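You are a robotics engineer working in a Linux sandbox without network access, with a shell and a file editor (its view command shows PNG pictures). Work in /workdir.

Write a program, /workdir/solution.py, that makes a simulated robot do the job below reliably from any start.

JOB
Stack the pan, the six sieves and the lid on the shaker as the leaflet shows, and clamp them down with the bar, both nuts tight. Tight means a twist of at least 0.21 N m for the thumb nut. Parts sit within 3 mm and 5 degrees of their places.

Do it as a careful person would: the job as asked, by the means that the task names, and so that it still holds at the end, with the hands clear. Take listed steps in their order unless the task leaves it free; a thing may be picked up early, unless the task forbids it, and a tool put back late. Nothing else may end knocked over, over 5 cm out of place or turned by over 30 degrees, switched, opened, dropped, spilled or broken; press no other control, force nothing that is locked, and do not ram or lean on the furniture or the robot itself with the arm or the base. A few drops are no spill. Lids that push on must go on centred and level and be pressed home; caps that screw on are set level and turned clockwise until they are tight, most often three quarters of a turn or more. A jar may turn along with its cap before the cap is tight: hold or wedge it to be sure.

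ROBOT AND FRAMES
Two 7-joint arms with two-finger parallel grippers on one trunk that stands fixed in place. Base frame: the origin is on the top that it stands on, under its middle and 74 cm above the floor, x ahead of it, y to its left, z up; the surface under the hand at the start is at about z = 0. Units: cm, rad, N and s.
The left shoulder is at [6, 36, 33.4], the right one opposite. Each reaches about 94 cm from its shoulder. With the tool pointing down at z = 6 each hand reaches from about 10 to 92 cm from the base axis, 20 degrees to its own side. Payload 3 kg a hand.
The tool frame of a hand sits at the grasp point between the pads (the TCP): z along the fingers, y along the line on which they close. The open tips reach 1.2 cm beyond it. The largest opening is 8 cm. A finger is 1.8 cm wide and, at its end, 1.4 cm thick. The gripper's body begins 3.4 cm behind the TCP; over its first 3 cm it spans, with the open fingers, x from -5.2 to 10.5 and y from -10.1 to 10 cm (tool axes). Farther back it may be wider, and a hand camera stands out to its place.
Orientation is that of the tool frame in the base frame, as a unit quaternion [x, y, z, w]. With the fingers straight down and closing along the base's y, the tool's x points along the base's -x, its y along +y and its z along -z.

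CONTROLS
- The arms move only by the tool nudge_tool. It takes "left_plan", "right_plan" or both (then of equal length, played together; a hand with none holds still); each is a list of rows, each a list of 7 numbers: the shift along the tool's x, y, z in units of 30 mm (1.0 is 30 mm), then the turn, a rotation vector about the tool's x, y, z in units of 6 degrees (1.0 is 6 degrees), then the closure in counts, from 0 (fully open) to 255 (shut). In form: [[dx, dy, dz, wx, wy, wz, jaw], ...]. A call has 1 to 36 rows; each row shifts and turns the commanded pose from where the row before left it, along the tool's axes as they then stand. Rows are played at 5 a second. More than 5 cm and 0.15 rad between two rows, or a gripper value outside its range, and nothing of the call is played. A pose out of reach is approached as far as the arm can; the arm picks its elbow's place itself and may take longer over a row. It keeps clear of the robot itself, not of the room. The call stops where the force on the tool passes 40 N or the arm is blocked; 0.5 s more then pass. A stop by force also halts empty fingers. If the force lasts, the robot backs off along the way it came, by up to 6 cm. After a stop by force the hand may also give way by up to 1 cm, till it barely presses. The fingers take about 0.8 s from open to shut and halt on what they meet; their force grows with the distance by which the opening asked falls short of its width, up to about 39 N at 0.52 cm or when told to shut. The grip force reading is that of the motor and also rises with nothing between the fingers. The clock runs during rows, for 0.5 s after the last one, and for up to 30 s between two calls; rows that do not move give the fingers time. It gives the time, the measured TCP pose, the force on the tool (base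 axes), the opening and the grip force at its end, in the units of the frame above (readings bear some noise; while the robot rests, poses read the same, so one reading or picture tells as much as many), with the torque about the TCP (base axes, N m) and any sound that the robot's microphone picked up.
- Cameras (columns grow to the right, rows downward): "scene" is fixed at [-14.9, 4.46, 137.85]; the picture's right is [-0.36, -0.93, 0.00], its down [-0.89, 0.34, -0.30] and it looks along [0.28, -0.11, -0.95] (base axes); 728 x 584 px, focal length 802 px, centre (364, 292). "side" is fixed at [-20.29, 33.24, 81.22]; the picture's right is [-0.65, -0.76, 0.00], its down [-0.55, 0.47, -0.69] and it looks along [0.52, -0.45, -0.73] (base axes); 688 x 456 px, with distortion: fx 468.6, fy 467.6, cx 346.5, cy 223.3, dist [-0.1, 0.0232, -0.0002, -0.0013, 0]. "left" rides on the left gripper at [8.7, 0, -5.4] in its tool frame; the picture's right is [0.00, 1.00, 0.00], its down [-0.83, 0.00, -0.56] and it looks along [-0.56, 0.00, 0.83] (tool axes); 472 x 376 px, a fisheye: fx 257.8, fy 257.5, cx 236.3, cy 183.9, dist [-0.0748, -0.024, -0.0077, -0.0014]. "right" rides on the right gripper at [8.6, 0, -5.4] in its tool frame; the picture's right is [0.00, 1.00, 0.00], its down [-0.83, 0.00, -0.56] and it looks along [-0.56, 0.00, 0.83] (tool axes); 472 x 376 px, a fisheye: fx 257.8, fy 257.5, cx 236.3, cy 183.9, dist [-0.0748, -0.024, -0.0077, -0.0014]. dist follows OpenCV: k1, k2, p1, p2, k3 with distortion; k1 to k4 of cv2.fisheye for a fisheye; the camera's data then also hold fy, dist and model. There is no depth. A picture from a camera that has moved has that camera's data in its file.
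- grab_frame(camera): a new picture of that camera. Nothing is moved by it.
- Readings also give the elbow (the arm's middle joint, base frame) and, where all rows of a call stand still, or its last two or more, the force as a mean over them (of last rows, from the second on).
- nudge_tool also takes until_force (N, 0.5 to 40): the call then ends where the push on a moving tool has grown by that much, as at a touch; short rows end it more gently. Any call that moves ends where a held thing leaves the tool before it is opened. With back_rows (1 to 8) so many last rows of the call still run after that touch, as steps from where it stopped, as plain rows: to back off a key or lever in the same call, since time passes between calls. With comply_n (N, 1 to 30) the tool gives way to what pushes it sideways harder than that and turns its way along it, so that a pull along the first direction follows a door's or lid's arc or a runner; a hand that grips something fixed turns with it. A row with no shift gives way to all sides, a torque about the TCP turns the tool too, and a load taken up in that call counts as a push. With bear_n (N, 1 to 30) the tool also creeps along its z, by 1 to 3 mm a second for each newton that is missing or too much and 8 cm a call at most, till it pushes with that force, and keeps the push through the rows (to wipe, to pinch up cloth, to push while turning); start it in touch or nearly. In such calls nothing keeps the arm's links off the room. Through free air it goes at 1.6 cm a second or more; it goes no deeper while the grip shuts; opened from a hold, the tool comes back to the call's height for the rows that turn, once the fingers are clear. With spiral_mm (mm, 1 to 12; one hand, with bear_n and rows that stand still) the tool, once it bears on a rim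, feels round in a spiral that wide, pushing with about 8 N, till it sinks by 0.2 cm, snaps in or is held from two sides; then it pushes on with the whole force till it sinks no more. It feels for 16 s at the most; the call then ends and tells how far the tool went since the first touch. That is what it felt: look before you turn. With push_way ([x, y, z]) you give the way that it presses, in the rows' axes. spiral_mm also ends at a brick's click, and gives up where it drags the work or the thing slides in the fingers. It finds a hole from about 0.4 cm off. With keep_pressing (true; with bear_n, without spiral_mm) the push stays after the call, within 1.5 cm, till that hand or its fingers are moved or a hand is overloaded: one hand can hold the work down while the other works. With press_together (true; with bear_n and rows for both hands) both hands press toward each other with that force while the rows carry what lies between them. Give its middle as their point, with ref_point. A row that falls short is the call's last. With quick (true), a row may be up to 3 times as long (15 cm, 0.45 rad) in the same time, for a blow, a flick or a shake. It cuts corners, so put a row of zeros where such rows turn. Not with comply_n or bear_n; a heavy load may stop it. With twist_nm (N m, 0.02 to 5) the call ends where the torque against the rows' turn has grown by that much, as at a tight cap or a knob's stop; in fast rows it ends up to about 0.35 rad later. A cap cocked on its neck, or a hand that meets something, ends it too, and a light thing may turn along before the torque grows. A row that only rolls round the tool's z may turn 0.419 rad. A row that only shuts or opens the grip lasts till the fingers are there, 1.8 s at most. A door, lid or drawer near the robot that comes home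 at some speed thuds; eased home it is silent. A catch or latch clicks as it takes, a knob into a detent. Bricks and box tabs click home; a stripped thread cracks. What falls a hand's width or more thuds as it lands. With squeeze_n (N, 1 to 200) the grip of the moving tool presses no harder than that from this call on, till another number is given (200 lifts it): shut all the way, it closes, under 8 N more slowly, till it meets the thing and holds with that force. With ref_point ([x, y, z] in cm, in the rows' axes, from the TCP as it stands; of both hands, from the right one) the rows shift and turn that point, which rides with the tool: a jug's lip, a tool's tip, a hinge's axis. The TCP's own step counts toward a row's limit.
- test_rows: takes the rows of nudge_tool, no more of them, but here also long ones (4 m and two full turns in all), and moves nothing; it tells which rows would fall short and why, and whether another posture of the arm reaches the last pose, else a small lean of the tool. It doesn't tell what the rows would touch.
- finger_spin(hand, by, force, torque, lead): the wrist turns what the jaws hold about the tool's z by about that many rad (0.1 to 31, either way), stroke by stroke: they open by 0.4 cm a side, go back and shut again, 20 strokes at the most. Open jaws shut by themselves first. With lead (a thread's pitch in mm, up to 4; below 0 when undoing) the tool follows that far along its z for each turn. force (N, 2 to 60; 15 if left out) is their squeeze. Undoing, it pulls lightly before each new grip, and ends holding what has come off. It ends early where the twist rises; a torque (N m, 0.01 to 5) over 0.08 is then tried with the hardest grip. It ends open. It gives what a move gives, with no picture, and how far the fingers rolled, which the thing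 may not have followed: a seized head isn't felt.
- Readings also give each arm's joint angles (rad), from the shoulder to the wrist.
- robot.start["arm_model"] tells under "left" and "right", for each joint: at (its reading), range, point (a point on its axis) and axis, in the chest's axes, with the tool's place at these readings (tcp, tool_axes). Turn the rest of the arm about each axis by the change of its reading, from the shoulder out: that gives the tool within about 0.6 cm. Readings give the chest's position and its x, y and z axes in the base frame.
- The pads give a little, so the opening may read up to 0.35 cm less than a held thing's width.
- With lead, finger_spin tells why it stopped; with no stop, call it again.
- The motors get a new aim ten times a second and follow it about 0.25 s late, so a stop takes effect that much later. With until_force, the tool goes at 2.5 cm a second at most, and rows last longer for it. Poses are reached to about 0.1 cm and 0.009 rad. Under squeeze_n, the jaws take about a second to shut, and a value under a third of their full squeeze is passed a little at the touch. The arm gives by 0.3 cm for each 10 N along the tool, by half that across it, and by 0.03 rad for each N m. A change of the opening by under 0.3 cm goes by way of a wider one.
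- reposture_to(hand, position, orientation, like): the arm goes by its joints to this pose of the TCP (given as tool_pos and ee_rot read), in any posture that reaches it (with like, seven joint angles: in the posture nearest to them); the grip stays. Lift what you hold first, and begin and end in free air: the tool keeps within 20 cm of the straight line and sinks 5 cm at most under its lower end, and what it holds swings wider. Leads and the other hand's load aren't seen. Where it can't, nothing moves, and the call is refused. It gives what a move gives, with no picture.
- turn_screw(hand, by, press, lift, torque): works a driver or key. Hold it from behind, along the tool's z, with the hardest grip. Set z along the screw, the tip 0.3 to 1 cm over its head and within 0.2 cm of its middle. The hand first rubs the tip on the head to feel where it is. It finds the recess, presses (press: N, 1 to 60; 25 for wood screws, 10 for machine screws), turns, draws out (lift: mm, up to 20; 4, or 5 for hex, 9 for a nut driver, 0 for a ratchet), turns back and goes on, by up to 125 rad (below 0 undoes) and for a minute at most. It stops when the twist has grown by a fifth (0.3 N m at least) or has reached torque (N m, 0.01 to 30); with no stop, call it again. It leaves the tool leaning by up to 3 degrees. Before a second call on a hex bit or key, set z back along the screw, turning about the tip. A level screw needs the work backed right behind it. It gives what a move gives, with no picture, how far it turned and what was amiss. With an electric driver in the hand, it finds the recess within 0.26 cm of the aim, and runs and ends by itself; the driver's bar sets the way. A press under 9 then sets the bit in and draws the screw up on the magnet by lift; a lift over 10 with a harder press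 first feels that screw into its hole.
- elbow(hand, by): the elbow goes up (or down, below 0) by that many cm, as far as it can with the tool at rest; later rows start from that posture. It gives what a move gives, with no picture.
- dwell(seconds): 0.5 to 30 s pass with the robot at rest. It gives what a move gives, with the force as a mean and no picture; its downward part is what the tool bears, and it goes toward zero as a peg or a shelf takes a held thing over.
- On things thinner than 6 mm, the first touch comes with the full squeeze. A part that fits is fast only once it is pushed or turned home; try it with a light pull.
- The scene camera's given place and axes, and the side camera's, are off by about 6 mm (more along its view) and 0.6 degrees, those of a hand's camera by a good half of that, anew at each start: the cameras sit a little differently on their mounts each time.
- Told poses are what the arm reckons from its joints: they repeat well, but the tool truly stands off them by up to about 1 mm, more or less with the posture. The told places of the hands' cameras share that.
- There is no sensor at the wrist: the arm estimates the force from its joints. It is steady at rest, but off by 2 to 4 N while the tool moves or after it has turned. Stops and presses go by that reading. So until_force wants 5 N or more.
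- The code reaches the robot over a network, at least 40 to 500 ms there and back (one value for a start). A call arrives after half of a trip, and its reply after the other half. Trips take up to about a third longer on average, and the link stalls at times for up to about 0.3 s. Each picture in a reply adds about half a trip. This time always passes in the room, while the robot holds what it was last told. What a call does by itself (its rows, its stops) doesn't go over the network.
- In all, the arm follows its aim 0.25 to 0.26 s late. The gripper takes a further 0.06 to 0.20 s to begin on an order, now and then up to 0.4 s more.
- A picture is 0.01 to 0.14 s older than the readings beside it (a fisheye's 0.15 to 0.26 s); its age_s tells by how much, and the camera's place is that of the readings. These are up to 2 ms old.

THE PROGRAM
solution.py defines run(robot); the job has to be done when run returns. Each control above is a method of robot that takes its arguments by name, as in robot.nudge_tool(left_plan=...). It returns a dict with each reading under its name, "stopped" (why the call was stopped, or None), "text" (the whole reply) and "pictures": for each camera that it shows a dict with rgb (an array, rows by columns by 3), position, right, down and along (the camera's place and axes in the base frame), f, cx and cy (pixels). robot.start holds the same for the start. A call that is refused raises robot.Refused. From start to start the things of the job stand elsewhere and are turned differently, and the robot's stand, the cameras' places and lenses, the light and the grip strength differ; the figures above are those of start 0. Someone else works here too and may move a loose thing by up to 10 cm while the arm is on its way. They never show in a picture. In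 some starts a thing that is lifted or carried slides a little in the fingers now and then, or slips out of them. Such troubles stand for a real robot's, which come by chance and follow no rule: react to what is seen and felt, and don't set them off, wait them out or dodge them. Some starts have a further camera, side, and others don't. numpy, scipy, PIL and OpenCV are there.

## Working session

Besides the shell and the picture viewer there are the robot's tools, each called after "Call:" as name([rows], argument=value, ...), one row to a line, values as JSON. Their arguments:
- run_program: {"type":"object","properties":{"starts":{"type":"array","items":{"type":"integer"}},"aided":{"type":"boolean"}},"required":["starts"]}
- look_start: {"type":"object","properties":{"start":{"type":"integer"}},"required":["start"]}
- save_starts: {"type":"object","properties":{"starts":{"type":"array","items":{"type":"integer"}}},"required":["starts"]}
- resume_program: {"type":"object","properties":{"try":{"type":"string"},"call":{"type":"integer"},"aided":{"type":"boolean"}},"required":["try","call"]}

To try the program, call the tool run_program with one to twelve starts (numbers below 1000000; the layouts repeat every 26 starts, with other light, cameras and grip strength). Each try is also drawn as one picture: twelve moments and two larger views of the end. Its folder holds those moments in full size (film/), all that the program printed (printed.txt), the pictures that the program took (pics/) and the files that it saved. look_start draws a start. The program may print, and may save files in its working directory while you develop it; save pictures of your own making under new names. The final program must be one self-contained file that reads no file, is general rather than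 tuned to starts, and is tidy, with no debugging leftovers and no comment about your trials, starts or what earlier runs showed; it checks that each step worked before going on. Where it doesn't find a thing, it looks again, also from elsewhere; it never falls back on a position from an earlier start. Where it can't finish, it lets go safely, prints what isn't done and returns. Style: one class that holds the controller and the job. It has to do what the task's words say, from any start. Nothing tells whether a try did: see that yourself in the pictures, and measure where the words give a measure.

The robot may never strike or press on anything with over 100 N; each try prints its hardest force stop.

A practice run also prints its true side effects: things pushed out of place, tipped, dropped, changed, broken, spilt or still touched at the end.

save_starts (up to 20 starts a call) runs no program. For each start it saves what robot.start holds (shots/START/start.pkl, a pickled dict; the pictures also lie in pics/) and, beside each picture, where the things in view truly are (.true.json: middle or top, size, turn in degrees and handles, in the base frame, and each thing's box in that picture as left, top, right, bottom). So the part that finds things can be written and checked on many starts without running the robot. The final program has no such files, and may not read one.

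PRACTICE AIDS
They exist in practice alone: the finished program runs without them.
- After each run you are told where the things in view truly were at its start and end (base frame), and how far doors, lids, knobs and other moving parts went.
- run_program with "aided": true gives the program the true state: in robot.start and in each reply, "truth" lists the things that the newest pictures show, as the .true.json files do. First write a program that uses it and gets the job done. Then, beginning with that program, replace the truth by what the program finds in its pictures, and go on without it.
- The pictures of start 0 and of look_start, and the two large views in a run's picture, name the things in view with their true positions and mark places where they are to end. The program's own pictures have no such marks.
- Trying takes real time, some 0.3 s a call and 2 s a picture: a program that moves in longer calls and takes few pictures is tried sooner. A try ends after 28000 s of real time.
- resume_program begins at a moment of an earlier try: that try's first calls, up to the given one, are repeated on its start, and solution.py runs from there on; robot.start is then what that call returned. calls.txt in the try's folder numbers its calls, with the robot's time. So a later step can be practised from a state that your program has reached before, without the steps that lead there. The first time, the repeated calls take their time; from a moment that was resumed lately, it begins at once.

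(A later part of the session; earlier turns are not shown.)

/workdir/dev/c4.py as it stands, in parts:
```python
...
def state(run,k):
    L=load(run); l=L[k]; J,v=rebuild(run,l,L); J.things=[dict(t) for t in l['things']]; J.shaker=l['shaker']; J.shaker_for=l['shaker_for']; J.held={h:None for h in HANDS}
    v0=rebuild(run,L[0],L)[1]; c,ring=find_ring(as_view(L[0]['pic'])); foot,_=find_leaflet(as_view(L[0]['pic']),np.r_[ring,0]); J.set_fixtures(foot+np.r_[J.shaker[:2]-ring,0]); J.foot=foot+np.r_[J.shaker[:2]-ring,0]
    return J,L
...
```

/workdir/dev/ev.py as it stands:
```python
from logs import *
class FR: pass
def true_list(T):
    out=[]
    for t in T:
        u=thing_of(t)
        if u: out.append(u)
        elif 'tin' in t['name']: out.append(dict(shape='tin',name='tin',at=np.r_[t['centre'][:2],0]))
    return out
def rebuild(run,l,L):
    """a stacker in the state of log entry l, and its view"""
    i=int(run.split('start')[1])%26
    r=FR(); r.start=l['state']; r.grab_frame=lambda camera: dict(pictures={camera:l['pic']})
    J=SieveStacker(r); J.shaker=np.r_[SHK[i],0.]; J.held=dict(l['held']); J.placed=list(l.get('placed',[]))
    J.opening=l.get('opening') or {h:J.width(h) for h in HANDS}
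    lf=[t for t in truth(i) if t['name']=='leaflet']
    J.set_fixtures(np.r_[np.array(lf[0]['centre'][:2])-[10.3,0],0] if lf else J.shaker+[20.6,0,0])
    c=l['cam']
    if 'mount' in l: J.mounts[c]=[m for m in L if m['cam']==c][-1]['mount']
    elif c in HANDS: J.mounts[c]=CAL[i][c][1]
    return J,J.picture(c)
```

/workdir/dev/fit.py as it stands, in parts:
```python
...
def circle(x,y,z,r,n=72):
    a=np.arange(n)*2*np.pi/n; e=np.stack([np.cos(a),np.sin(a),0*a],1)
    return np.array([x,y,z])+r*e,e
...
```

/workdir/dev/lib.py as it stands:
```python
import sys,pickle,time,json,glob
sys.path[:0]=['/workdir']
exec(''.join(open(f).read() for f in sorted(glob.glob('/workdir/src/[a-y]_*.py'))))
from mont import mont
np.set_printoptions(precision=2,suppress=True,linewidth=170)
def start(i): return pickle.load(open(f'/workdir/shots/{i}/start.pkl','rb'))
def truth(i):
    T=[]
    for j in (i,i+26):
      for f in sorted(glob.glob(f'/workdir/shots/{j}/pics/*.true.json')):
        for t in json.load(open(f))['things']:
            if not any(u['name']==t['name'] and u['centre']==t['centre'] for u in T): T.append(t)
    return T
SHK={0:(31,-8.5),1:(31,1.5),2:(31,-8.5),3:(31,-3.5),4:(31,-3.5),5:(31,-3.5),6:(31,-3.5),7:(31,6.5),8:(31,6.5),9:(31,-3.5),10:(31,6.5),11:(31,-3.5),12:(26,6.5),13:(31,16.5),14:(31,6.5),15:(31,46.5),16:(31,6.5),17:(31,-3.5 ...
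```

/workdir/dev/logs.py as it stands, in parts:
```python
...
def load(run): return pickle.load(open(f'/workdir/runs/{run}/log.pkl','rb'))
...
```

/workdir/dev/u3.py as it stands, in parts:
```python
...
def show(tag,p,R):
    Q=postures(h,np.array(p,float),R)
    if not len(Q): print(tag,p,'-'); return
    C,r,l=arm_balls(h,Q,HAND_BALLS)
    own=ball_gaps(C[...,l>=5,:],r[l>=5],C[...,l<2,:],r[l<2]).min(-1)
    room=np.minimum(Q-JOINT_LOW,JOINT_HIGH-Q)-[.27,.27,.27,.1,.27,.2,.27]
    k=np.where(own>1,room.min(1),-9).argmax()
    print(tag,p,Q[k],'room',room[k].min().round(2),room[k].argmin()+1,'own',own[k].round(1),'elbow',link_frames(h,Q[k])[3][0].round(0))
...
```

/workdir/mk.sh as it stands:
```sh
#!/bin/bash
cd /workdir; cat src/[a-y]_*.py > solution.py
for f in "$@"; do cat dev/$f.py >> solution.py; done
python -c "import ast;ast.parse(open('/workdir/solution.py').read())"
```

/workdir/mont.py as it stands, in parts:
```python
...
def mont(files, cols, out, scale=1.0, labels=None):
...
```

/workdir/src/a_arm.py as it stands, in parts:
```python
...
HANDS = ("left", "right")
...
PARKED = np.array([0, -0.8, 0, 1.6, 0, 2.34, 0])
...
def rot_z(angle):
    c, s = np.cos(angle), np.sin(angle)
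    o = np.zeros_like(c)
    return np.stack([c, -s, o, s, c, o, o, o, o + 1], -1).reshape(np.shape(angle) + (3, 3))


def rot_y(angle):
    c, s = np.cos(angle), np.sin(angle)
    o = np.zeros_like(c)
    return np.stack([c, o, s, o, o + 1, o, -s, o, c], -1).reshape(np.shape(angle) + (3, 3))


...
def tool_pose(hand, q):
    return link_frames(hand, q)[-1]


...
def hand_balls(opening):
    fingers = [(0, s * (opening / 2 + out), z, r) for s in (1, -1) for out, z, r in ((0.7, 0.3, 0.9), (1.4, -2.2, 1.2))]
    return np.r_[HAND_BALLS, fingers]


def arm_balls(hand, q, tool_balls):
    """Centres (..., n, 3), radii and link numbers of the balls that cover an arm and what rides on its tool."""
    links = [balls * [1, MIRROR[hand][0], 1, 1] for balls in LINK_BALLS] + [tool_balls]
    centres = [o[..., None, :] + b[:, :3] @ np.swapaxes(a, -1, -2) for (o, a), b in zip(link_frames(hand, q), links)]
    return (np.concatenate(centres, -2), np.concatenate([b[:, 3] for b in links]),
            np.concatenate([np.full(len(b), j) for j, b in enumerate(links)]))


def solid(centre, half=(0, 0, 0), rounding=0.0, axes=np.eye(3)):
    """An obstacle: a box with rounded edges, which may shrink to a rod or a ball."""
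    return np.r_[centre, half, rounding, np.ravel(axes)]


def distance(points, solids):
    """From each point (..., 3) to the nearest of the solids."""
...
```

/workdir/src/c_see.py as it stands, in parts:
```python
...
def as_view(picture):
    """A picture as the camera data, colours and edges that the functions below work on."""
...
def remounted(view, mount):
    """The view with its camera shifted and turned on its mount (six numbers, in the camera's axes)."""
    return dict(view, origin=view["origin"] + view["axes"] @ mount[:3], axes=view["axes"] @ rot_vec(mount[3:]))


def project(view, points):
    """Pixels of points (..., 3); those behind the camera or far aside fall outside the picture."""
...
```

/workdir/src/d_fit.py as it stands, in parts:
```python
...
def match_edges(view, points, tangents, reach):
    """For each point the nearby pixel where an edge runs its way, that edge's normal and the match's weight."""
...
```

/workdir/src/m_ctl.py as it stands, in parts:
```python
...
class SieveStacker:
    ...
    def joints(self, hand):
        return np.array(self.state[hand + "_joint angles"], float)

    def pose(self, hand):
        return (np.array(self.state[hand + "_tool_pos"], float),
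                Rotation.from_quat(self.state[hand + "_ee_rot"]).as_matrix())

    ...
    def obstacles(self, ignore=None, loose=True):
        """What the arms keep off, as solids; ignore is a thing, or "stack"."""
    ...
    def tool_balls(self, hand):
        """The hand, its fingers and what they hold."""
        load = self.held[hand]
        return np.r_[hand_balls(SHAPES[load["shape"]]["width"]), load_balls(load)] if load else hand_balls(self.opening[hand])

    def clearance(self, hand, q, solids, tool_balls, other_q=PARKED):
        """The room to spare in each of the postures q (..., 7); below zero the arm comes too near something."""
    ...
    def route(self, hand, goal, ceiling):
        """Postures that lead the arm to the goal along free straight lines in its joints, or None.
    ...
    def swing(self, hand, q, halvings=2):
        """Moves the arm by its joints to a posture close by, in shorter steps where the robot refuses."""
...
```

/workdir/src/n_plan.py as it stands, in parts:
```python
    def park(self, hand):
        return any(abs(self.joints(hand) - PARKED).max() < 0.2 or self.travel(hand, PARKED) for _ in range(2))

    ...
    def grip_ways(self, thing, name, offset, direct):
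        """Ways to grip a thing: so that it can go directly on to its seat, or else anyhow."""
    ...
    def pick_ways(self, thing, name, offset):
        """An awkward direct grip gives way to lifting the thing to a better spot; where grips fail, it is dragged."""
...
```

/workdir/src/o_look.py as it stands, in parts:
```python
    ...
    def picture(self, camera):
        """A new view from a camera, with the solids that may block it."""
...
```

```bash
cd /workdir/runs/038_start3; sed -n '336,343p' calls.txt | cut -c1-600; cd ../../dev; cat > d3.py <<'E'
from c4 import *
J,L=state('038_start3',92); print(J.foot,[t for t in truth(3) if t['name']=='leaflet'])
for k in (92,93): print(L[k]['state']['right_joint angles'],L[k]['state']['left_joint angles'])
print([(t['name'],t['at']) for t in J.things])
E
python d3.py
```

```text
336 772.3 s reposture_to
337 775.7 s reposture_to
338 778.8 s reposture_to
339 781.3 s reposture_to
340 783.5 s reposture_to
341 786.5 s reposture_to
342 786.8 s grab_frame
343 791.8 s nudge_tool
[ 51.99 -11.67   0.04] [{'name': 'leaflet', 'centre': [61.5, -11.2, 13.3], 'size': [42.0, 19.3, 26.5], 'yaw': -87.0, 'tilt': 0, 'foot_top_z': [0.0, 26.5], 'box': [-10, 62, 140, 227]}]
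[-0.019, -0.799, 0.003, 1.599, 0.005, 2.342, -0.012] [1.009, -0.11, 0.229, 2.649, 0.052, 0.595, 0.668]
[-0.375, -0.44, 0.792, 2.475, 0.363, 1.019, 0.431] [0.002, -0.799, 0.0, 1.6, -0.002, 2.34, -0.002]
[('rest', array([43., 20.,  0.])), ('tin', array([ 64.75, -48.25,   0.  ])), ('green', array([ 44.28, -36.27,   0.  ])), ('bar', array([48.23, -1.25, -0.02])), ('blue', array([35.41, 21.53,  0.  ])), ('purple', array([17.1 ,  9.02,  0.  ])), ('pan', array([ 29.61, -26.39,   0.  ])), ('red', array([ 44.88, -16.97,   0.  ]))]
```

```bash
cd /workdir/dev; grep -n "61.81\|57.18" ../runs/038_start3/moves.txt | cut -c1-900; grep -n "repos r" ../runs/038_start3/moves.txt | awk -F'[][]' '{print $2}' | tail -40 | tr '\n' ';'; cat >> d3.py <<'E'
J.state=dict(J.state); J.state['left_joint angles']=PARKED; J.opening['right']=7.37
goal=np.array(L[93]['state']['right_joint angles'])
J.fixtures=J.fixtures+[solid(c,rounding=r) for c,r in (((33.2,-20.9,1.6),3.45),((41,-4.3,3),3.45),((29.5,20.3,2.1),3.45),((30.8,-9.9,24.3),2))]
print(J.clearance('right',goal,J.obstacles(),J.tool_balls('right')))
r=J.route('right',goal,np.inf); print(r,tool_pose('right',r)[0])
E
python d3.py
```

```text
558:339 repos r [57.18, -39.24, 50.17] w 7.37 F [-0.7, 2.7, 0.6] t781 dt2.5 dq0.02  
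559:340 repos r [61.81, -26.43, 23.6] w 7.37 F [-0.5, 1.8, 1.7] t784 dt2.2 dq0.37 stopped (right hand): the force on the tool passed its limit at 40 N (the readings are fro ['stopped (right hand): the force on the tool passed its limit at 40 N (the readings are from after the stop); the commanded pose is now the measured one']
560:!! STOP stopped (right hand): the force on the tool passed its limit at 40 N (the readings are fro 340 repos [61.81, -26.43, 23.6]
27.77, 21.13, 30.17;19.71, -36.02, 73.29;27.78, 21.4, 30.11;19.68, -36.02, 73.36;29.5, 8.15, 30.03;28.34, 18.66, 13.0;30.69, 18.67, 12.97;29.52, 20.6, 8.98;17.06, 9.15, 30.1;19.64, -36.02, 73.33;57.18, -39.24, 50.17;61.81, -26.43, 23.6;44.86, -16.97, 30.12;19.68, -36.01, 73.35;44.76, -37.0, 30.12;19.7, -36.01, 73.35;45.24, -11.91, 59.28;35.36, 21.45, 30.07;45.24, -11.67, 59.22;19.83, -36.0, 73.29;31.2, 8.66, 29.99;30.07, 19.13, 13.02;32.44, 19.1, 13.02;31.17, 21.07, 9.02;17.1, 9.0, 30.15;19.73, -36.07, 73.38;46.49, -23.57, 46.46;44.69, -23.76, 16.2;44.74, -23.95, 28.11;38.98, -12.32, 31.8;30.95, -3.52, 31.01;19.73, -35.99, 73.33;27.53, -17.6, 54.31;13.89, -8.0, 30.03;13.9, 2.24, 12.96;15.93, 5.74, 12.99;13.88, 4.48, 9.03;32.91, 5.89, 48.6;44.74, -37.16, 30.06;19.68, -35.95, 73.33;[ 51.99 -11.67   0.04] [{'name': 'leaflet', 'centre': [61.5, -11.2, 13.3], 'size': [42.0, 19.3, 26.5], 'yaw': -87.0, 'tilt': 0, 'foot_top_z': [0.0, 26.5], 'box': [-10, 62, 140, 227]}]
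[-0.019, -0.799, 0.003, 1.599, 0.005, 2.342, -0.012] [1.009, -0.11, 0.229, 2.649, 0.052, 0.595, 0.668]
[-0.375, -0.44, 0.792, 2.475, 0.363, 1.019, 0.431] [0.002, -0.799, 0.0, 1.6, -0.002, 2.34, -0.002]
[('rest', array([43., 20.,  0.])), ('tin', array([ 64.75, -48.25,   0.  ])), ('green', array([ 44.28, -36.27,   0.  ])), ('bar', array([48.23, -1.25, -0.02])), ('blue', array([35.41, 21.53,  0.  ])), ('purple', array([17.1 ,  9.02,  0.  ])), ('pan', array([ 29.61, -26.39,   0.  ])), ('red', array([ 44.88, -16.97,   0.  ]))]
9.654591729517241
[[-0.38 -0.44  0.79  2.48  0.36  1.02  0.43]] [[ 44.83 -17.    30.09]]
```

```bash
cd /workdir/dev; cat > d3.py <<'E'
from c4 import *
J,L=state('038_start3',92)
J.state=dict(J.state); J.state['left_joint angles']=PARKED; J.opening['right']=7.37; J.working='left'
J.fixtures=J.fixtures+[solid(c,rounding=r) for c,r in (((33.2,-20.9,1.6),3.45),((41,-4.3,3),3.45),((29.5,20.3,2.1),3.45),((30.8,-9.9,24.3),2))]
t=[t for t in J.things if t['name']=='red'][0]
for w in islice(J.pick_ways(t,'red',0),6):
    r=J.route(w['hand'],w['top'],np.inf); print(w['hand'],w['cost'],w['top'],r is not None and tool_pose(w['hand'],r)[0].round(1).tolist())
    if r is not None:
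        path=np.linspace(J.joints(w['hand']),r[0],7); print(tool_pose(w['hand'],path)[0].round(1).tolist(), J.clearance(w['hand'],path,J.obstacles(),J.tool_balls(w['hand'])))
for k in range(60,93):
    s=L[k]['state']; print(k,L[k]['call'],np.array(s['right_joint angles']),s['right_tool_pos'])
E
python d3.py
```

```text
right 4.2466672368821206 [-0.41 -0.45  0.82  2.47  0.38  1.02  0.42] [[44.9, -17.0, 30.1]]
[[19.7, -36.0, 73.3], [27.9, -30.7, 69.0], [34.7, -25.9, 62.8], [40.0, -22.0, 55.2], [43.4, -19.2, 46.9], [45.0, -17.5, 38.3], [44.9, -17.0, 30.1]] [18.17 16.11 14.43 13.14 12.25 11.76  9.65]
right 4.499409187964394 [-0.4  -0.45  0.82  2.47  0.38  1.02 -2.46] [[44.9, -17.0, 30.1]]
[[19.7, -36.0, 73.3], [27.9, -30.7, 69.0], [34.8, -25.9, 62.8], [40.0, -22.0, 55.2], [43.4, -19.2, 46.9], [45.0, -17.5, 38.3], [44.9, -17.0, 30.1]] [18.17 16.12 14.44 13.15 12.27 11.78 11.65]
right 4.558476132224464 [-0.6   0.12  0.84  2.48 -0.16  0.59 -1.99] [[52.0, -24.0, 16.1]]
[[19.7, -36.0, 73.3], [32.8, -33.6, 67.4], [43.5, -32.4, 58.3], [50.9, -31.5, 47.2], [54.5, -30.2, 35.5], [54.7, -27.9, 24.6], [52.0, -24.0, 16.1]] [18.17 16.14 15.93  8.48  4.03  4.5   4.75]
right 4.7753624570450155 [-0.37  0.16  0.64  2.41 -0.17  0.61 -2.21] [[53.5, -22.0, 16.1]]
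[[19.7, -36.0, 73.3], [32.8, -34.0, 67.7], [43.6, -32.4, 59.1], [51.3, -30.9, 48.4], [55.5, -28.9, 36.8], [56.1, -25.9, 25.6], [53.5, -22.0, 16.1]] [18.17 16.91 17.09  7.75  3.28  3.95  3.03]
left 1.8832011859986566 [0.73 0.5  0.2  1.43 0.08 1.41 0.72] [[44.9, -17.0, 30.1]]
[[19.7, 36.0, 73.3], [30.7, 31.3, 71.3], [40.0, 23.8, 66.9], [46.5, 14.2, 60.3], [49.7, 3.4, 51.6], [49.1, -7.3, 41.4], [44.9, -17.0, 30.1]] [ 3.33  2.39  3.24  5.89 10.12 10.63 10.63]
left 1.8276705282724022 [0.86 0.49 0.03 1.43 0.16 1.42 0.68] [[44.9, -17.0, 30.1]]
[[19.7, 36.0, 73.3], [30.7, 31.6, 71.4], [40.0, 24.2, 67.1], [46.5, 14.5, 60.5], [49.7, 3.6, 52.0], [49.1, -7.3, 41.7], [44.9, -17.0, 30.1]] [ 3.33  1.92  2.6   5.37  9.95 10.3  10.63]
60 221 [ 0.   -0.8   0.    1.6  -0.    2.34 -0.01] [19.71, -36.02, 73.29]
61 223 [ 0.   -0.8   0.    1.6  -0.    2.34 -0.  ] [19.74, -35.99, 73.3]
62 225 [ 0.   -0.8   0.    1.6  -0.    2.34 -0.  ] [19.74, -35.99, 73.3]
63 234 [ 0.   -0.8   0.    1.6  -0.    2.34 -0.  ] [19.74, -35.99, 73.3]
64 237 [ 0.   -0.8   0.    1.6  -0.    2.34 -0.  ] [19.74, -35.99, 73.3]
65 240 [ 0.   -0.8   0.    1.6  -0.    2.34 -0.  ] [19.74, -35.99, 73.3]
66 243 [ 0.   -0.8   0.    1.6  -0.    2.34 -0.  ] [19.74, -36.0, 73.3]
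67 247 [ 0.   -0.8   0.    1.6  -0.    2.34 -0.  ] [19.74, -35.99, 73.3]
68 249 [ 0.   -0.8   0.    1.6  -0.    2.34 -0.  ] [19.74, -35.99, 73.3]
69 253 [ 1.    0.23  0.23  1.86 -0.06  1.06 -1.37] [27.78, 21.4, 30.11]
70 255 [ 1.04  0.55  0.17  1.97 -0.16  0.63 -1.31] [27.72, 21.35, 9.13]
71 263 [ 0.98  0.23  0.25  1.85 -0.07  1.06 -1.37] [27.81, 21.42, 30.11]
72 265 [ 0.   -0.8   0.    1.6   0.    2.34  0.  ] [19.68, -36.02, 73.36]
73 267 [ 0.76 -0.11  0.32  2.28  0.04  0.97 -0.53] [29.5, 8.15, 30.03]
74 269 [ 1.02  0.42  0.17  2.07 -0.11  0.67  0.2 ] [28.34, 18.66, 13.0]
75 271 [ 0.95  0.44  0.2   2.03 -0.13  0.68 -0.87] [30.69, 18.67, 12.97]
76 273 [ 1.03  0.55  0.14  1.97 -0.13  0.63 -2.93] [29.52, 20.6, 8.98]
77 275 [ 0.99 -0.22  0.33  2.39  0.08  0.96 -1.88] [17.06, 9.15, 30.1]
78 277 [ 0.99  0.25  0.31  2.51 -0.2   0.4  -1.67] [17.03, 9.13, 9.09]
79 285 [ 0.97 -0.23  0.35  2.39  0.09  0.96 -1.89] [17.01, 9.16, 30.11]
80 287 [-0.02 -0.8   0.    1.6   0.01  2.34 -0.01] [19.64, -36.02, 73.33]
81 290 [-0.02 -0.8   0.    1.6   0.01  2.34 -0.01] [19.69, -35.98, 73.33]
82 292 [-0.02 -0.8   0.    1.6   0.01  2.34 -0.01] [19.69, -35.99, 73.34]
83 300 [-0.02 -0.8   0.    1.6   0.01  2.34 -0.01] [19.69, -35.99, 73.34]
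84 303 [-0.02 -0.8   0.    1.6   0.01  2.34 -0.01] [19.69, -35.99, 73.34]
85 307 [-0.02 -0.8   0.    1.6   0.01  2.34 -0.01] [19.67, -36.0, 73.33]
86 309 [-0.02 -0.8   0.    1.6   0.01  2.34 -0.01] [19.69, -35.99, 73.34]
87 318 [-0.02 -0.8   0.    1.6   0.01  2.34 -0.01] [19.69, -35.99, 73.34]
88 321 [-0.02 -0.8   0.    1.6   0.01  2.34 -0.01] [19.69, -35.99, 73.33]
89 325 [-0.02 -0.8   0.    1.6   0.01  2.34 -0.01] [19.67, -36.0, 73.33]
90 327 [-0.02 -0.8   0.    1.6   0.01  2.34 -0.01] [19.69, -36.0, 73.33]
91 331 [-0.02 -0.8   0.    1.6   0.01  2.34 -0.01] [19.69, -35.99, 73.33]
92 335 [-0.02 -0.8   0.    1.6   0.01  2.34 -0.01] [19.69, -35.98, 73.34]
```

```bash
cd /workdir/dev; grep "OUT.*ODD" ../runs/038_start3/moves.txt | head -4 >/dev/null; cat > d3.py <<'E'
from c4 import *
J,L=state('038_start3',92)
J.state=dict(J.state); J.state['left_joint angles']=PARKED; J.opening['right']=7.37; J.working='left'
J.fixtures=J.fixtures+[solid(c,rounding=r) for c,r in (((33.2,-20.9,1.6),3.45),((41,-4.3,3),3.45),((29.5,20.3,2.1),3.45),((30.8,-9.9,24.3),2))]
t=[t for t in J.things if t['name']=='red'][0]
q0=J.joints('right')
for w in islice(J.grip_ways(t,'red',0,True),300):
    if w['hand']!='right': continue
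    for n in (2,3):
      m=tool_pose('right',q0+(w['top']-q0)/n)[0]
      if np.linalg.norm(m-[57.18,-39.24,50.17])<3:
        path=np.linspace(q0,w['top'],13); print(n,w['cost'],w['top'],m); print(tool_pose('right',path)[0].round(1).tolist(), J.clearance('right',path,J.obstacles(),J.tool_balls('right')))
vias=[[swing, lean, 0, bend, 0, np.pi - lean - bend + tip, 0] for swing in np.linspace(-1.5, 1.5, 7) for lean, bend, tip in ((-0.2, 1.9, 0), (0.3, 1.3, 0), (-0.8, 2.1, 0.3))]
print(tool_pose('right',np.array(vias))[0].round(1).tolist())
E
python d3.py
```

```text
2 5.25474532013242 [ 0.33  0.26 -0.07  2.46 -1.16  0.2   1.65] [ 57.17 -39.24  50.16]
[[19.7, -36.0, 73.3], [27.5, -37.9, 71.1], [34.7, -39.5, 68.1], [41.4, -40.6, 64.4], [47.4, -40.9, 60.2], [52.7, -40.5, 55.5], [57.2, -39.2, 50.2], [60.6, -37.1, 44.3], [62.7, -34.2, 37.9], [63.2, -30.6, 31.1], [61.9, -26.8, 24.1], [58.7, -22.9, 17.3], [53.6, -19.3, 11.1]] [18.17 18.71 19.32 20.   16.14 10.9   6.6   3.62  2.17  2.43  2.66  1.59  2.44]
2 5.418168491583798 [ 0.37  0.29 -0.11  2.44 -1.17  0.08  1.42] [ 58.64 -38.68  50.39]
[[19.7, -36.0, 73.3], [27.8, -38.0, 71.2], [35.3, -39.6, 68.2], [42.2, -40.6, 64.6], [48.5, -40.9, 60.5], [54.0, -40.3, 55.7], [58.6, -38.7, 50.4], [62.1, -36.2, 44.5], [64.2, -32.8, 38.0], [64.5, -28.9, 31.1], [63.0, -24.7, 24.0], [59.4, -20.6, 17.2], [53.9, -17.0, 11.1]] [18.17 18.78 19.45 20.18 15.9  10.55  6.29  3.45  2.25  2.8   2.3   1.65  3.03]
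2 6.101278682818304 [ 0.35  0.29 -0.09  2.44 -1.18  0.09 -1.71] [ 58.62 -38.76  50.49]
[[19.7, -36.0, 73.3], [27.8, -38.0, 71.2], [35.3, -39.6, 68.2], [42.2, -40.6, 64.7], [48.5, -40.9, 60.5], [54.0, -40.3, 55.8], [58.6, -38.8, 50.5], [62.1, -36.3, 44.6], [64.2, -32.9, 38.1], [64.6, -29.0, 31.1], [63.0, -24.8, 24.1], [59.4, -20.7, 17.2], [53.9, -17.0, 11.1]] [18.17 18.74 19.38 20.1  14.86  8.25  2.88 -0.81 -2.39 -1.52  1.64  1.17  2.92]
[[9.5, -85.6, 48.5], [10.6, -100.5, 47.6], [7.4, -56.1, 57.2], [32.9, -77.9, 48.5], [40.9, -90.4, 47.6], [16.9, -53.0, 57.2], [49.7, -59.9, 48.5], [62.7, -67.0, 47.6], [23.7, -45.7, 57.2], [55.8, -36.0, 48.5], [70.6, -36.0, 47.6], [26.2, -36.0, 57.2], [49.7, -12.1, 48.5], [62.7, -5.0, 47.6], [23.7, -26.3, 57.2], [32.9, 5.9, 48.5], [40.9, 18.4, 47.6], [16.9, -19.0, 57.2], [9.5, 13.6, 48.5], [10.6, 28.5, 47.6], [7.4, -15.9, 57.2]]
```

```bash
cd /workdir/dev; cat > d3.py <<'E'
from c4 import *
J,L=state('038_start3',92)
q0=J.joints('right'); top=np.array([ 0.33,0.26,-0.07,2.46,-1.16,0.2,1.65])
for f in (.7,.75,.8,.83,.86,.9):
    q=q0+f*(top-q0); c,r,l=arm_balls('right',q,hand_balls(7.37)); d=distance(c,J.fixtures[-1:])-r; i=d.argmin()
    p,a=tool_pose('right',q); print(f,p,'x',a[:,0],'z',a[:,2],'leaflet',d[i].round(1),l[i],((c[i]-p)@a).round(1),c[i],'others',(distance(c,J.obstacles()[:len(J.fixtures)-1])-r)[l>1].min().round(1))
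E
python d3.py; ls ../runs/038_start3/film; cat ../runs/038_start3/printed.txt | grep -n STOP; grep -n "hardest\|stops so far" -r ../runs/038_start3/*.txt | head
```

```text
0.7 [ 63.   -32.86  34.92] x [-0.78  0.3  -0.55] z [ 0.37 -0.48 -0.79] leaflet 8.1 6 [-0.   4.4  0.3] [ 65.31 -29.39  33.52] others 2.7
0.75 [ 63.08 -30.69  30.77] x [-0.79  0.28 -0.55] z [ 0.4  -0.44 -0.8 ] leaflet 5.6 6 [0.  4.4 0.3] [ 65.26 -27.09  29.5 ] others 3.1
0.8 [ 62.52 -28.4   26.56] x [-0.8   0.26 -0.55] z [ 0.43 -0.39 -0.81] leaflet 3.7 6 [-0.   4.4  0.3] [ 64.52 -24.65  25.43] others 4.1
0.83 [ 61.85 -27.    24.04] x [-0.81  0.25 -0.54] z [ 0.44 -0.36 -0.83] leaflet 2.9 6 [-0.   4.4  0.3] [ 63.74 -23.16  23.01] others 5.1
0.86 [ 60.93 -25.59  21.54] x [-0.82  0.25 -0.52] z [ 0.44 -0.32 -0.84] leaflet 2.3 6 [-0.   4.4  0.3] [ 62.7  -21.67  20.62] others 6.2
0.9 [ 59.31 -23.74  18.27] x [-0.83  0.24 -0.49] z [ 0.43 -0.26 -0.86] leaflet 1.8 6 [0.  4.4 0.3] [ 60.92 -19.72  17.5 ] others 8.1
00_0s.png
01_50s.png
02_140s.png
03_203s.png
04_300s.png
05_425s.png
06_567s.png
07_653s.png
08_729s.png
09_848s.png
10_976s.png
11_1070s.png
28:STOP stopped (right hand): the force on the tool passed its limit at 40 N (the readings are fro 340 repos [61.81, -26.43, 23.6]
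```

View /workdir/runs/038_start3/film.png

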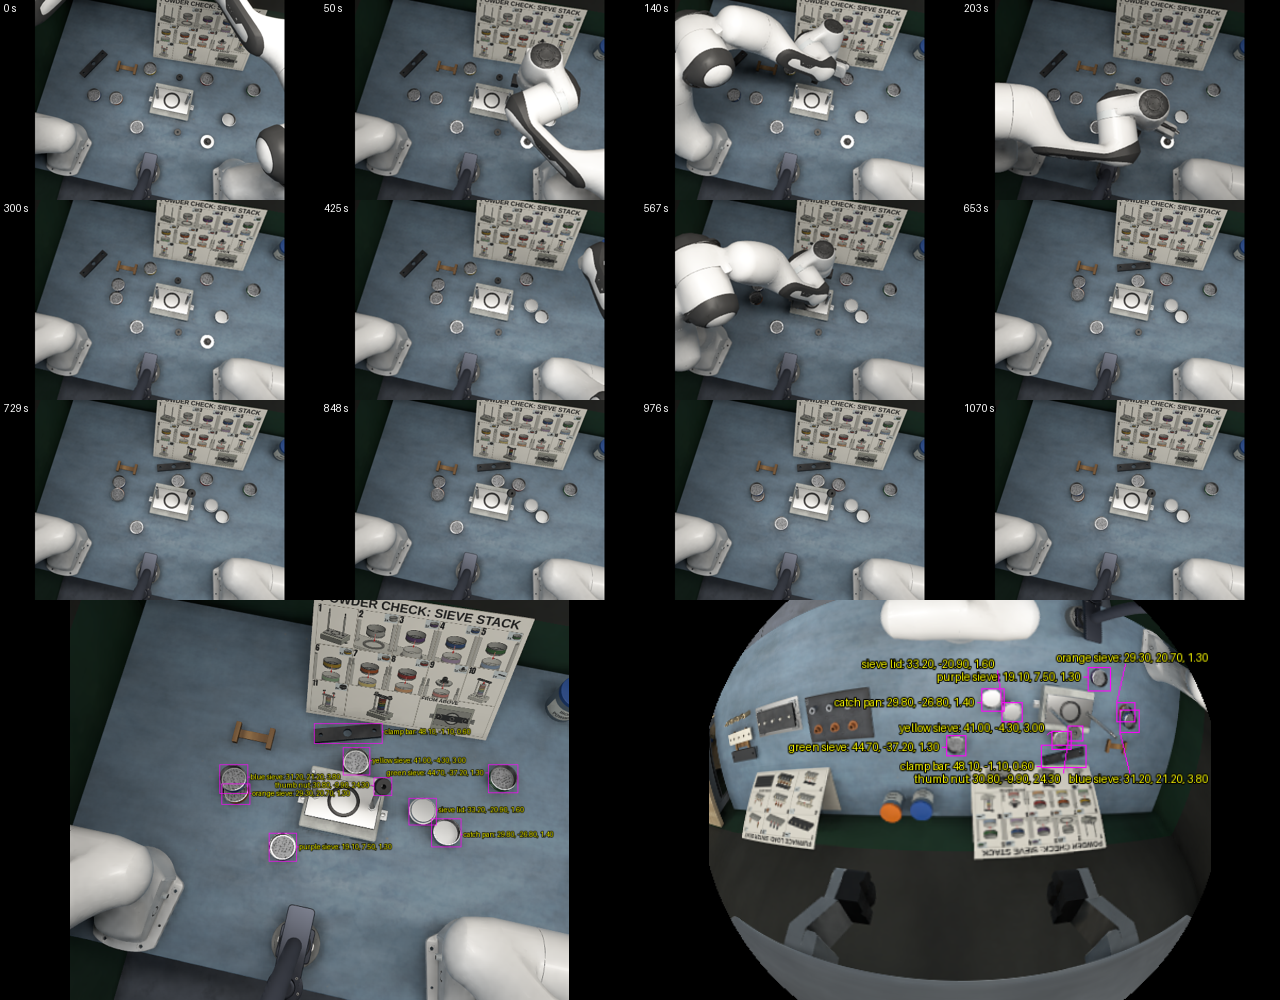

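```bash
cd /workdir/dev; cat > t40.py <<'E'

def PREP(J):
    def run():
        top=np.array([ 0.33,0.26,-0.07,2.46,-1.16,0.2,1.65])
        for h in HANDS: J.park(h)
        q0=J.joints('right')
        for fs in ((.5,1),(.5,.7,.75,.8,.83,.86,.9,1),(.5,1)):
            for f in fs:
                o=J.swing('right',q0+f*(top-q0)); print(f,o,J.pose('right')[0],J.joints('right')-(q0+f*(top-q0)),J.state['right_force'],J.state['text'][-200:] if not o else '')
                if f in (.83,) or not o: J.picture('scene'); J.picture('right')
            for f in (.7,.5,0): J.swing('right',q0+f*(top-q0))
    J.run=run
E
cd ..; ./mk.sh w t40
```

```text
(no output)
```

Call:
run_program(starts=[3], aided=true)

```text
start 3: the program ran to its end; ended at 50 s after 27 calls; force stops 1, the hardest at 40 N; side effects: none; picture: runs/039_start3/film.png
truly, at the start (base frame, cm): catch pan middle [28.7, -29.4, 1.4], turned 22.0 degrees; purple sieve middle [17.2, 9.0, 1.3], turned -44.0 degrees; blue sieve middle [27.0, 31.1, 1.3], turned 97.0 degrees; green sieve middle [44.3, -38.2, 1.3], turned 101.0 degrees; yellow sieve middle [44.6, 9.3, 1.3], turned -92.0 degrees; orange sieve middle [27.8, 21.1, 1.3], turned 76.0 degrees; red sieve middle [45.1, -16.9, 1.3], turned 66.0 degrees; sieve lid middle [17.5, -22.1, 1.6], turned 105.0 degrees; clamp bar middle [41.8, 35.7, 0.6], turned 151.0 degrees; thumb nut middle [18.7, -8.8, 0.9], turned -78.0 degrees; thumb nut middle [43.4, -4.7, 0.9], turned -52.0 degrees; leaflet middle [61.5, -11.2, 13.3], turned -87.0 degrees
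truly, at the end (base frame, cm): catch pan middle [28.7, -29.4, 1.4], turned 22.0 degrees; purple sieve middle [17.2, 9.0, 1.3], turned -44.0 degrees; blue sieve middle [27.0, 31.1, 1.3], turned 97.0 degrees; green sieve middle [44.3, -38.2, 1.3], turned 101.0 degrees; yellow sieve middle [44.6, 9.3, 1.3], turned -92.0 degrees; orange sieve middle [27.8, 21.1, 1.3], turned 76.0 degrees; red sieve middle [45.1, -16.9, 1.3], turned 66.0 degrees; sieve lid middle [17.5, -22.1, 1.6], turned 105.0 degrees; clamp bar middle [41.8, 35.7, 0.6], turned 151.0 degrees; thumb nut middle [18.7, -8.8, 0.9], turned -78.0 degrees; thumb nut middle [43.4, -4.7, 0.9], turned -52.0 degrees
0.5 True [ 57.17 -38.89  50.01] [-0.04  0.    0.03 -0.    0.01 -0.   -0.  ] [-2.5, -0.3, 1.7] 
STOP stopped (right hand): the force on the tool passed its limit at 40 N (the readings are fro 4 repos [62.2, -27.42, 24.95]
1 False [ 62.2  -27.42  24.95] [-0.18 -0.19  0.13 -0.16  0.21  0.4  -0.29] [-2.2, -0.6, 2.2]  0.0, 1.0]]
stops so far: 1, the hardest at 40 N
stopped (right hand): the force on the tool passed its limit at 40 N (the readings are from after the stop); the commanded pose is now the measured one
0.5 True [ 57.19 -38.96  50.03] [-0.02 -0.    0.02  0.    0.01 -0.01 -0.  ] [-2.1, 0.1, 1.9] 
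0.7 True [ 63.01 -32.57  34.99] [-0.09  0.    0.09 -0.    0.01 -0.   -0.  ] [-2.2, -0.5, 2.5] 
0.75 True [ 63.01 -30.46  30.77] [-0.1  0.   0.1 -0.   0.   0.  -0. ] [-1.4, -1.8, 2.2] 
0.8 True [ 62.48 -28.18  26.62] [-0.11 -0.    0.11 -0.   -0.01  0.01  0.01] [-1.4, -0.6, 1.3] 
0.83 True [ 61.8  -26.87  24.14] [-0.11 -0.    0.12 -0.   -0.01  0.01  0.01] [-3.1, -1.3, 3.1] 
0.86 True [ 60.83 -25.45  21.81] [-0.12 -0.01  0.12  0.01 -0.03 -0.01  0.02] [-3.4, -1.3, 8.3] 
0.9 True [ 59.23 -23.64  18.22] [-0.02  0.    0.02  0.   -0.01 -0.01  0.01] [-3.0, -1.6, 1.6] 
1 True [ 53.29 -19.41  10.74] [-0.03 -0.    0.03 -0.   -0.01  0.01 -0.  ] [-1.3, -1.3, 0.9] 
0.5 True [ 57.2  -38.95  50.  ] [-0.03 -0.    0.03  0.    0.01 -0.   -0.01] [-2.6, -0.3, 2.1] 
1 True [ 53.35 -19.46  10.78] [-0. -0.  0.  0.  0.  0.  0.] [-1.1, -1.7, 1.1] 
clock 50 calls 27 pics 4 cpu 0
```

```bash
cd /workdir/dev; python - <<'E'
from logs import *
L=load('039_start3')
ims=[(255*(L[k]['pic']['rgb'][:,:,::-1]/255.)**.75).astype(np.uint8) for k in (2,3)]
ims=[ims[0],cv2.resize(ims[1],(728,584))]
mont(ims,2,'/workdir/v/show.png',1.0,['scene','right'])
E
cat ../runs/039_start3/moves.txt | cut -c1-250 | head -20
```

```text
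1 repos l [19.7, 35.96, 73.31] w 8.0 F [1.8, -0.3, -0.1] t2 dt2.4 dq0.01  
2 repos r [19.65, -36.03, 73.35] w 8.0 F [-0.2, 0.3, 0.4] t5 dt2.6 dq0.00  
3 repos r [57.17, -38.89, 50.01] w 8.0 F [-2.5, -0.3, 1.7] t8 dt2.5 dq0.04  
4 repos r [62.2, -27.42, 24.95] w 8.0 F [-2.2, -0.6, 2.2] t10 dt2.1 dq0.40 stopped (right hand): the force on the tool passed its limit at 40 N (the readings are fro ['stopped (right hand): the force on the tool passed its limit at 40 N (the readings
!! STOP stopped (right hand): the force on the tool passed its limit at 40 N (the readings are fro 4 repos [62.2, -27.42, 24.95]
5 PIC 0 scene run
6 PIC 1 right run
7 repos r [62.94, -32.58, 35.03] w 8.0 F [-0.7, -0.2, 1.5] t12 dt2.9 dq0.09  
8 repos r [57.19, -38.89, 50.06] w 8.0 F [-1.7, 0.2, 1.5] t15 dt2.4 dq0.05  
9 repos r [19.67, -36.03, 73.36] w 8.0 F [-0.4, -0.7, 1.3] t17 dt2.5 dq0.00  
10 repos r [57.19, -38.96, 50.03] w 8.0 F [-2.1, 0.1, 1.9] t21 dt3.2 dq0.02  
11 repos r [63.01, -32.57, 34.99] w 8.0 F [-2.2, -0.5, 2.5] t22 dt1.8 dq0.09  
12 repos r [63.01, -30.46, 30.77] w 8.0 F [-1.4, -1.8, 2.2] t24 dt1.2 dq0.10  
13 repos r [62.48, -28.18, 26.62] w 8.0 F [-1.4, -0.6, 1.3] t25 dt1.3 dq0.11  
14 repos r [61.8, -26.87, 24.14] w 8.0 F [-3.1, -1.3, 3.1] t26 dt1.1 dq0.12  
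15 PIC 2 scene run
16 PIC 3 right run
17 repos r [60.83, -25.45, 21.81] w 7.96 F [-3.4, -1.3, 8.3] t28 dt2.4 dq0.12  
18 repos r [59.23, -23.64, 18.22] w 8.0 F [-3.0, -1.6, 1.6] t30 dt1.2 dq0.02  
19 repos r [53.29, -19.41, 10.74] w 8.0 F [-1.3, -1.3, 0.9] t31 dt1.4 dq0.03  
```

View /workdir/v/show.png

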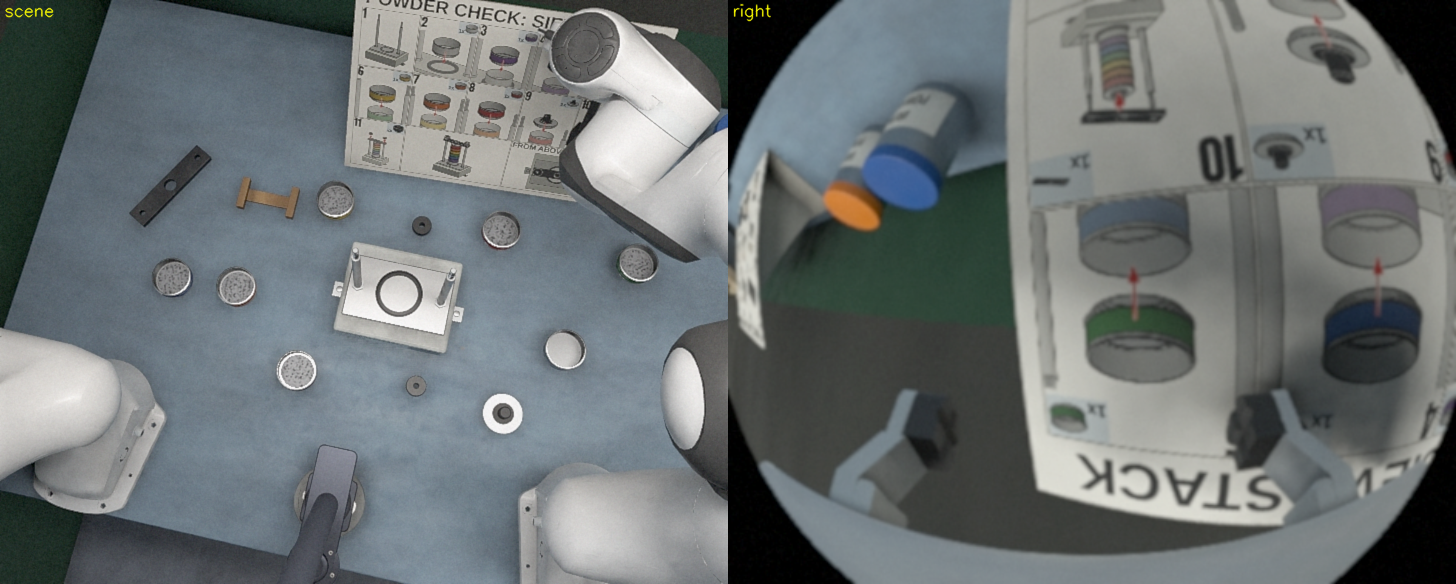

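```bash
cd /workdir/dev; cat > d4.py <<'E'
from c4 import *
L=load('039_start3'); L2=load('038_start3')
ims=[]
foot=np.array([51.86,-11.7,0]); yaw=np.radians(3)
for l in (L[2],L[3],[m for m in L2 if m['cam']=='right'][1],[m for m in L2 if m['cam']=='left'][2],[m for m in L2 if m['cam']=='left'][1],[m for m in L2 if m['cam']=='right'][3]):
    v=as_view(l['pic']); im=(255*(l['pic']['rgb'][:,:,::-1]/255.)**.75).astype(np.uint8).copy(); K=728/im.shape[1]; im=cv2.resize(im,(728,int(im.shape[0]*K)))[:579]
    for lean,col in ((.63,(0,0,255)),(.47,(0,255,0))):
        A=rot_z(yaw)@rot_y(lean); H=26.5/np.cos(lean)
        P=[foot+A@[0,y,s] for y in(-21,21) for s in np.linspace(0,H,30)]+[foot+A@[0,y,s] for y in np.linspace(-21,21,30) for s in (0,H)]
        for u in project(v,np.array(P))*K: cv2.circle(im,(int(u[0]),int(u[1])),1,col,-1)
    ims.append(im)
mont(ims,3,'/workdir/v/show.png',.85,['']*6)
E
python d4.py
```

```text
(no output)
```

View /workdir/v/show.png

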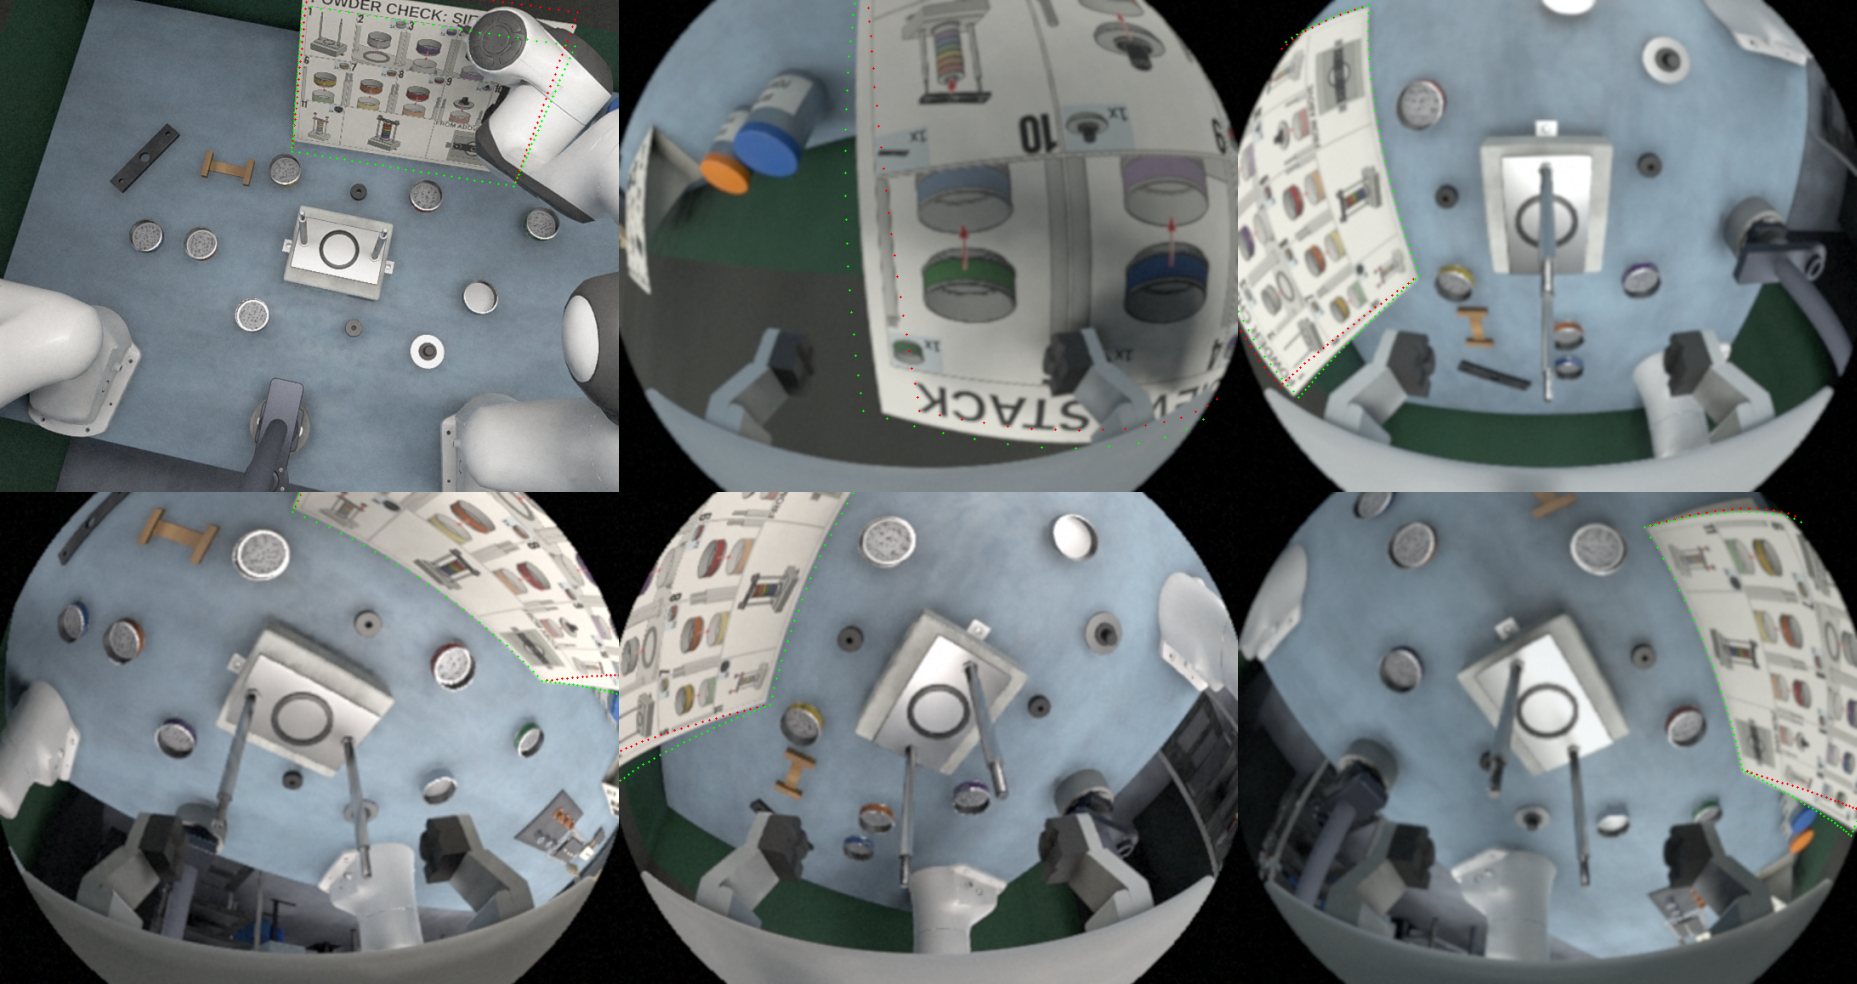

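```bash
cd /workdir/dev; cat > d4.py <<'E'
from c4 import *
from scipy.optimize import minimize
for run in ('038_start3','038_start0','038_start1','037_start57','038_start8','037_start63'):
    L=load(run); i=int(run.split('start')[1])%26; lf=[t for t in truth(i) if t['name']=='leaflet'][0]
    yaw0=np.radians(lf['yaw']+90); f0=np.array(lf['centre'][:2])-lf['size'][1]/2*rot_z(yaw0)[:2,0]
    V=[remounted(as_view(l['pic']),[m for m in L if m['cam']==l['cam']][-1]['mount']) for l in L[:60] if l['cam'] in HANDS and l['state'][l['cam']+'_tool_pos'][2]>25]
    def model(p):
        A=rot_z(p[2])@rot_y(p[3]); W,H=p[4],p[5]
        P=[(0,y,s) for y in(-W,W) for s in np.linspace(1,H-1,20)]+[(0,y,s) for y in np.linspace(-20,20,20) for s in (0,H)]
        return np.r_[p[:2],0]+np.array(P)@A.T, np.array([A[:,2]]*40+[A[:,1]]*40)
    p=np.r_[f0,yaw0,.53,21,30.3]
    for reach in (8,5,3,2):
        M=[match_edges(v,*model(p),reach) for v in V]
        def res(p):
            P=model(p)[0]; return np.concatenate([((project(v,P)-m[0])*m[1]).sum(1)*(m[2]>.85) for v,m in zip(V,M)])
        p=least_squares(res,p,loss='cauchy',f_scale=.6).x
    print(run,len(V),(p[:2]-f0).round(2),np.degrees([p[2]-yaw0,p[3]]),p[4:])
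E
python d4.py
```

```text
038_start3 27 [ 0.18 -0.05] [-0.37 27.94] [21.05 30.26]
038_start0 28 [0.16 0.17] [-0.23 29.52] [21.2  30.44]
038_start1 28 [0.08 0.09] [ 0.14 29.35] [21.14 30.43]
037_start57 31 [ 0.23 -0.09] [ 0.3  29.28] [21.13 30.81]
038_start8 29 [0.08 0.02] [ 0.43 29.75] [21.1 30.6]
037_start63 26 [0.11 0.12] [-0.28 29.7 ] [21.21 30.64]
```

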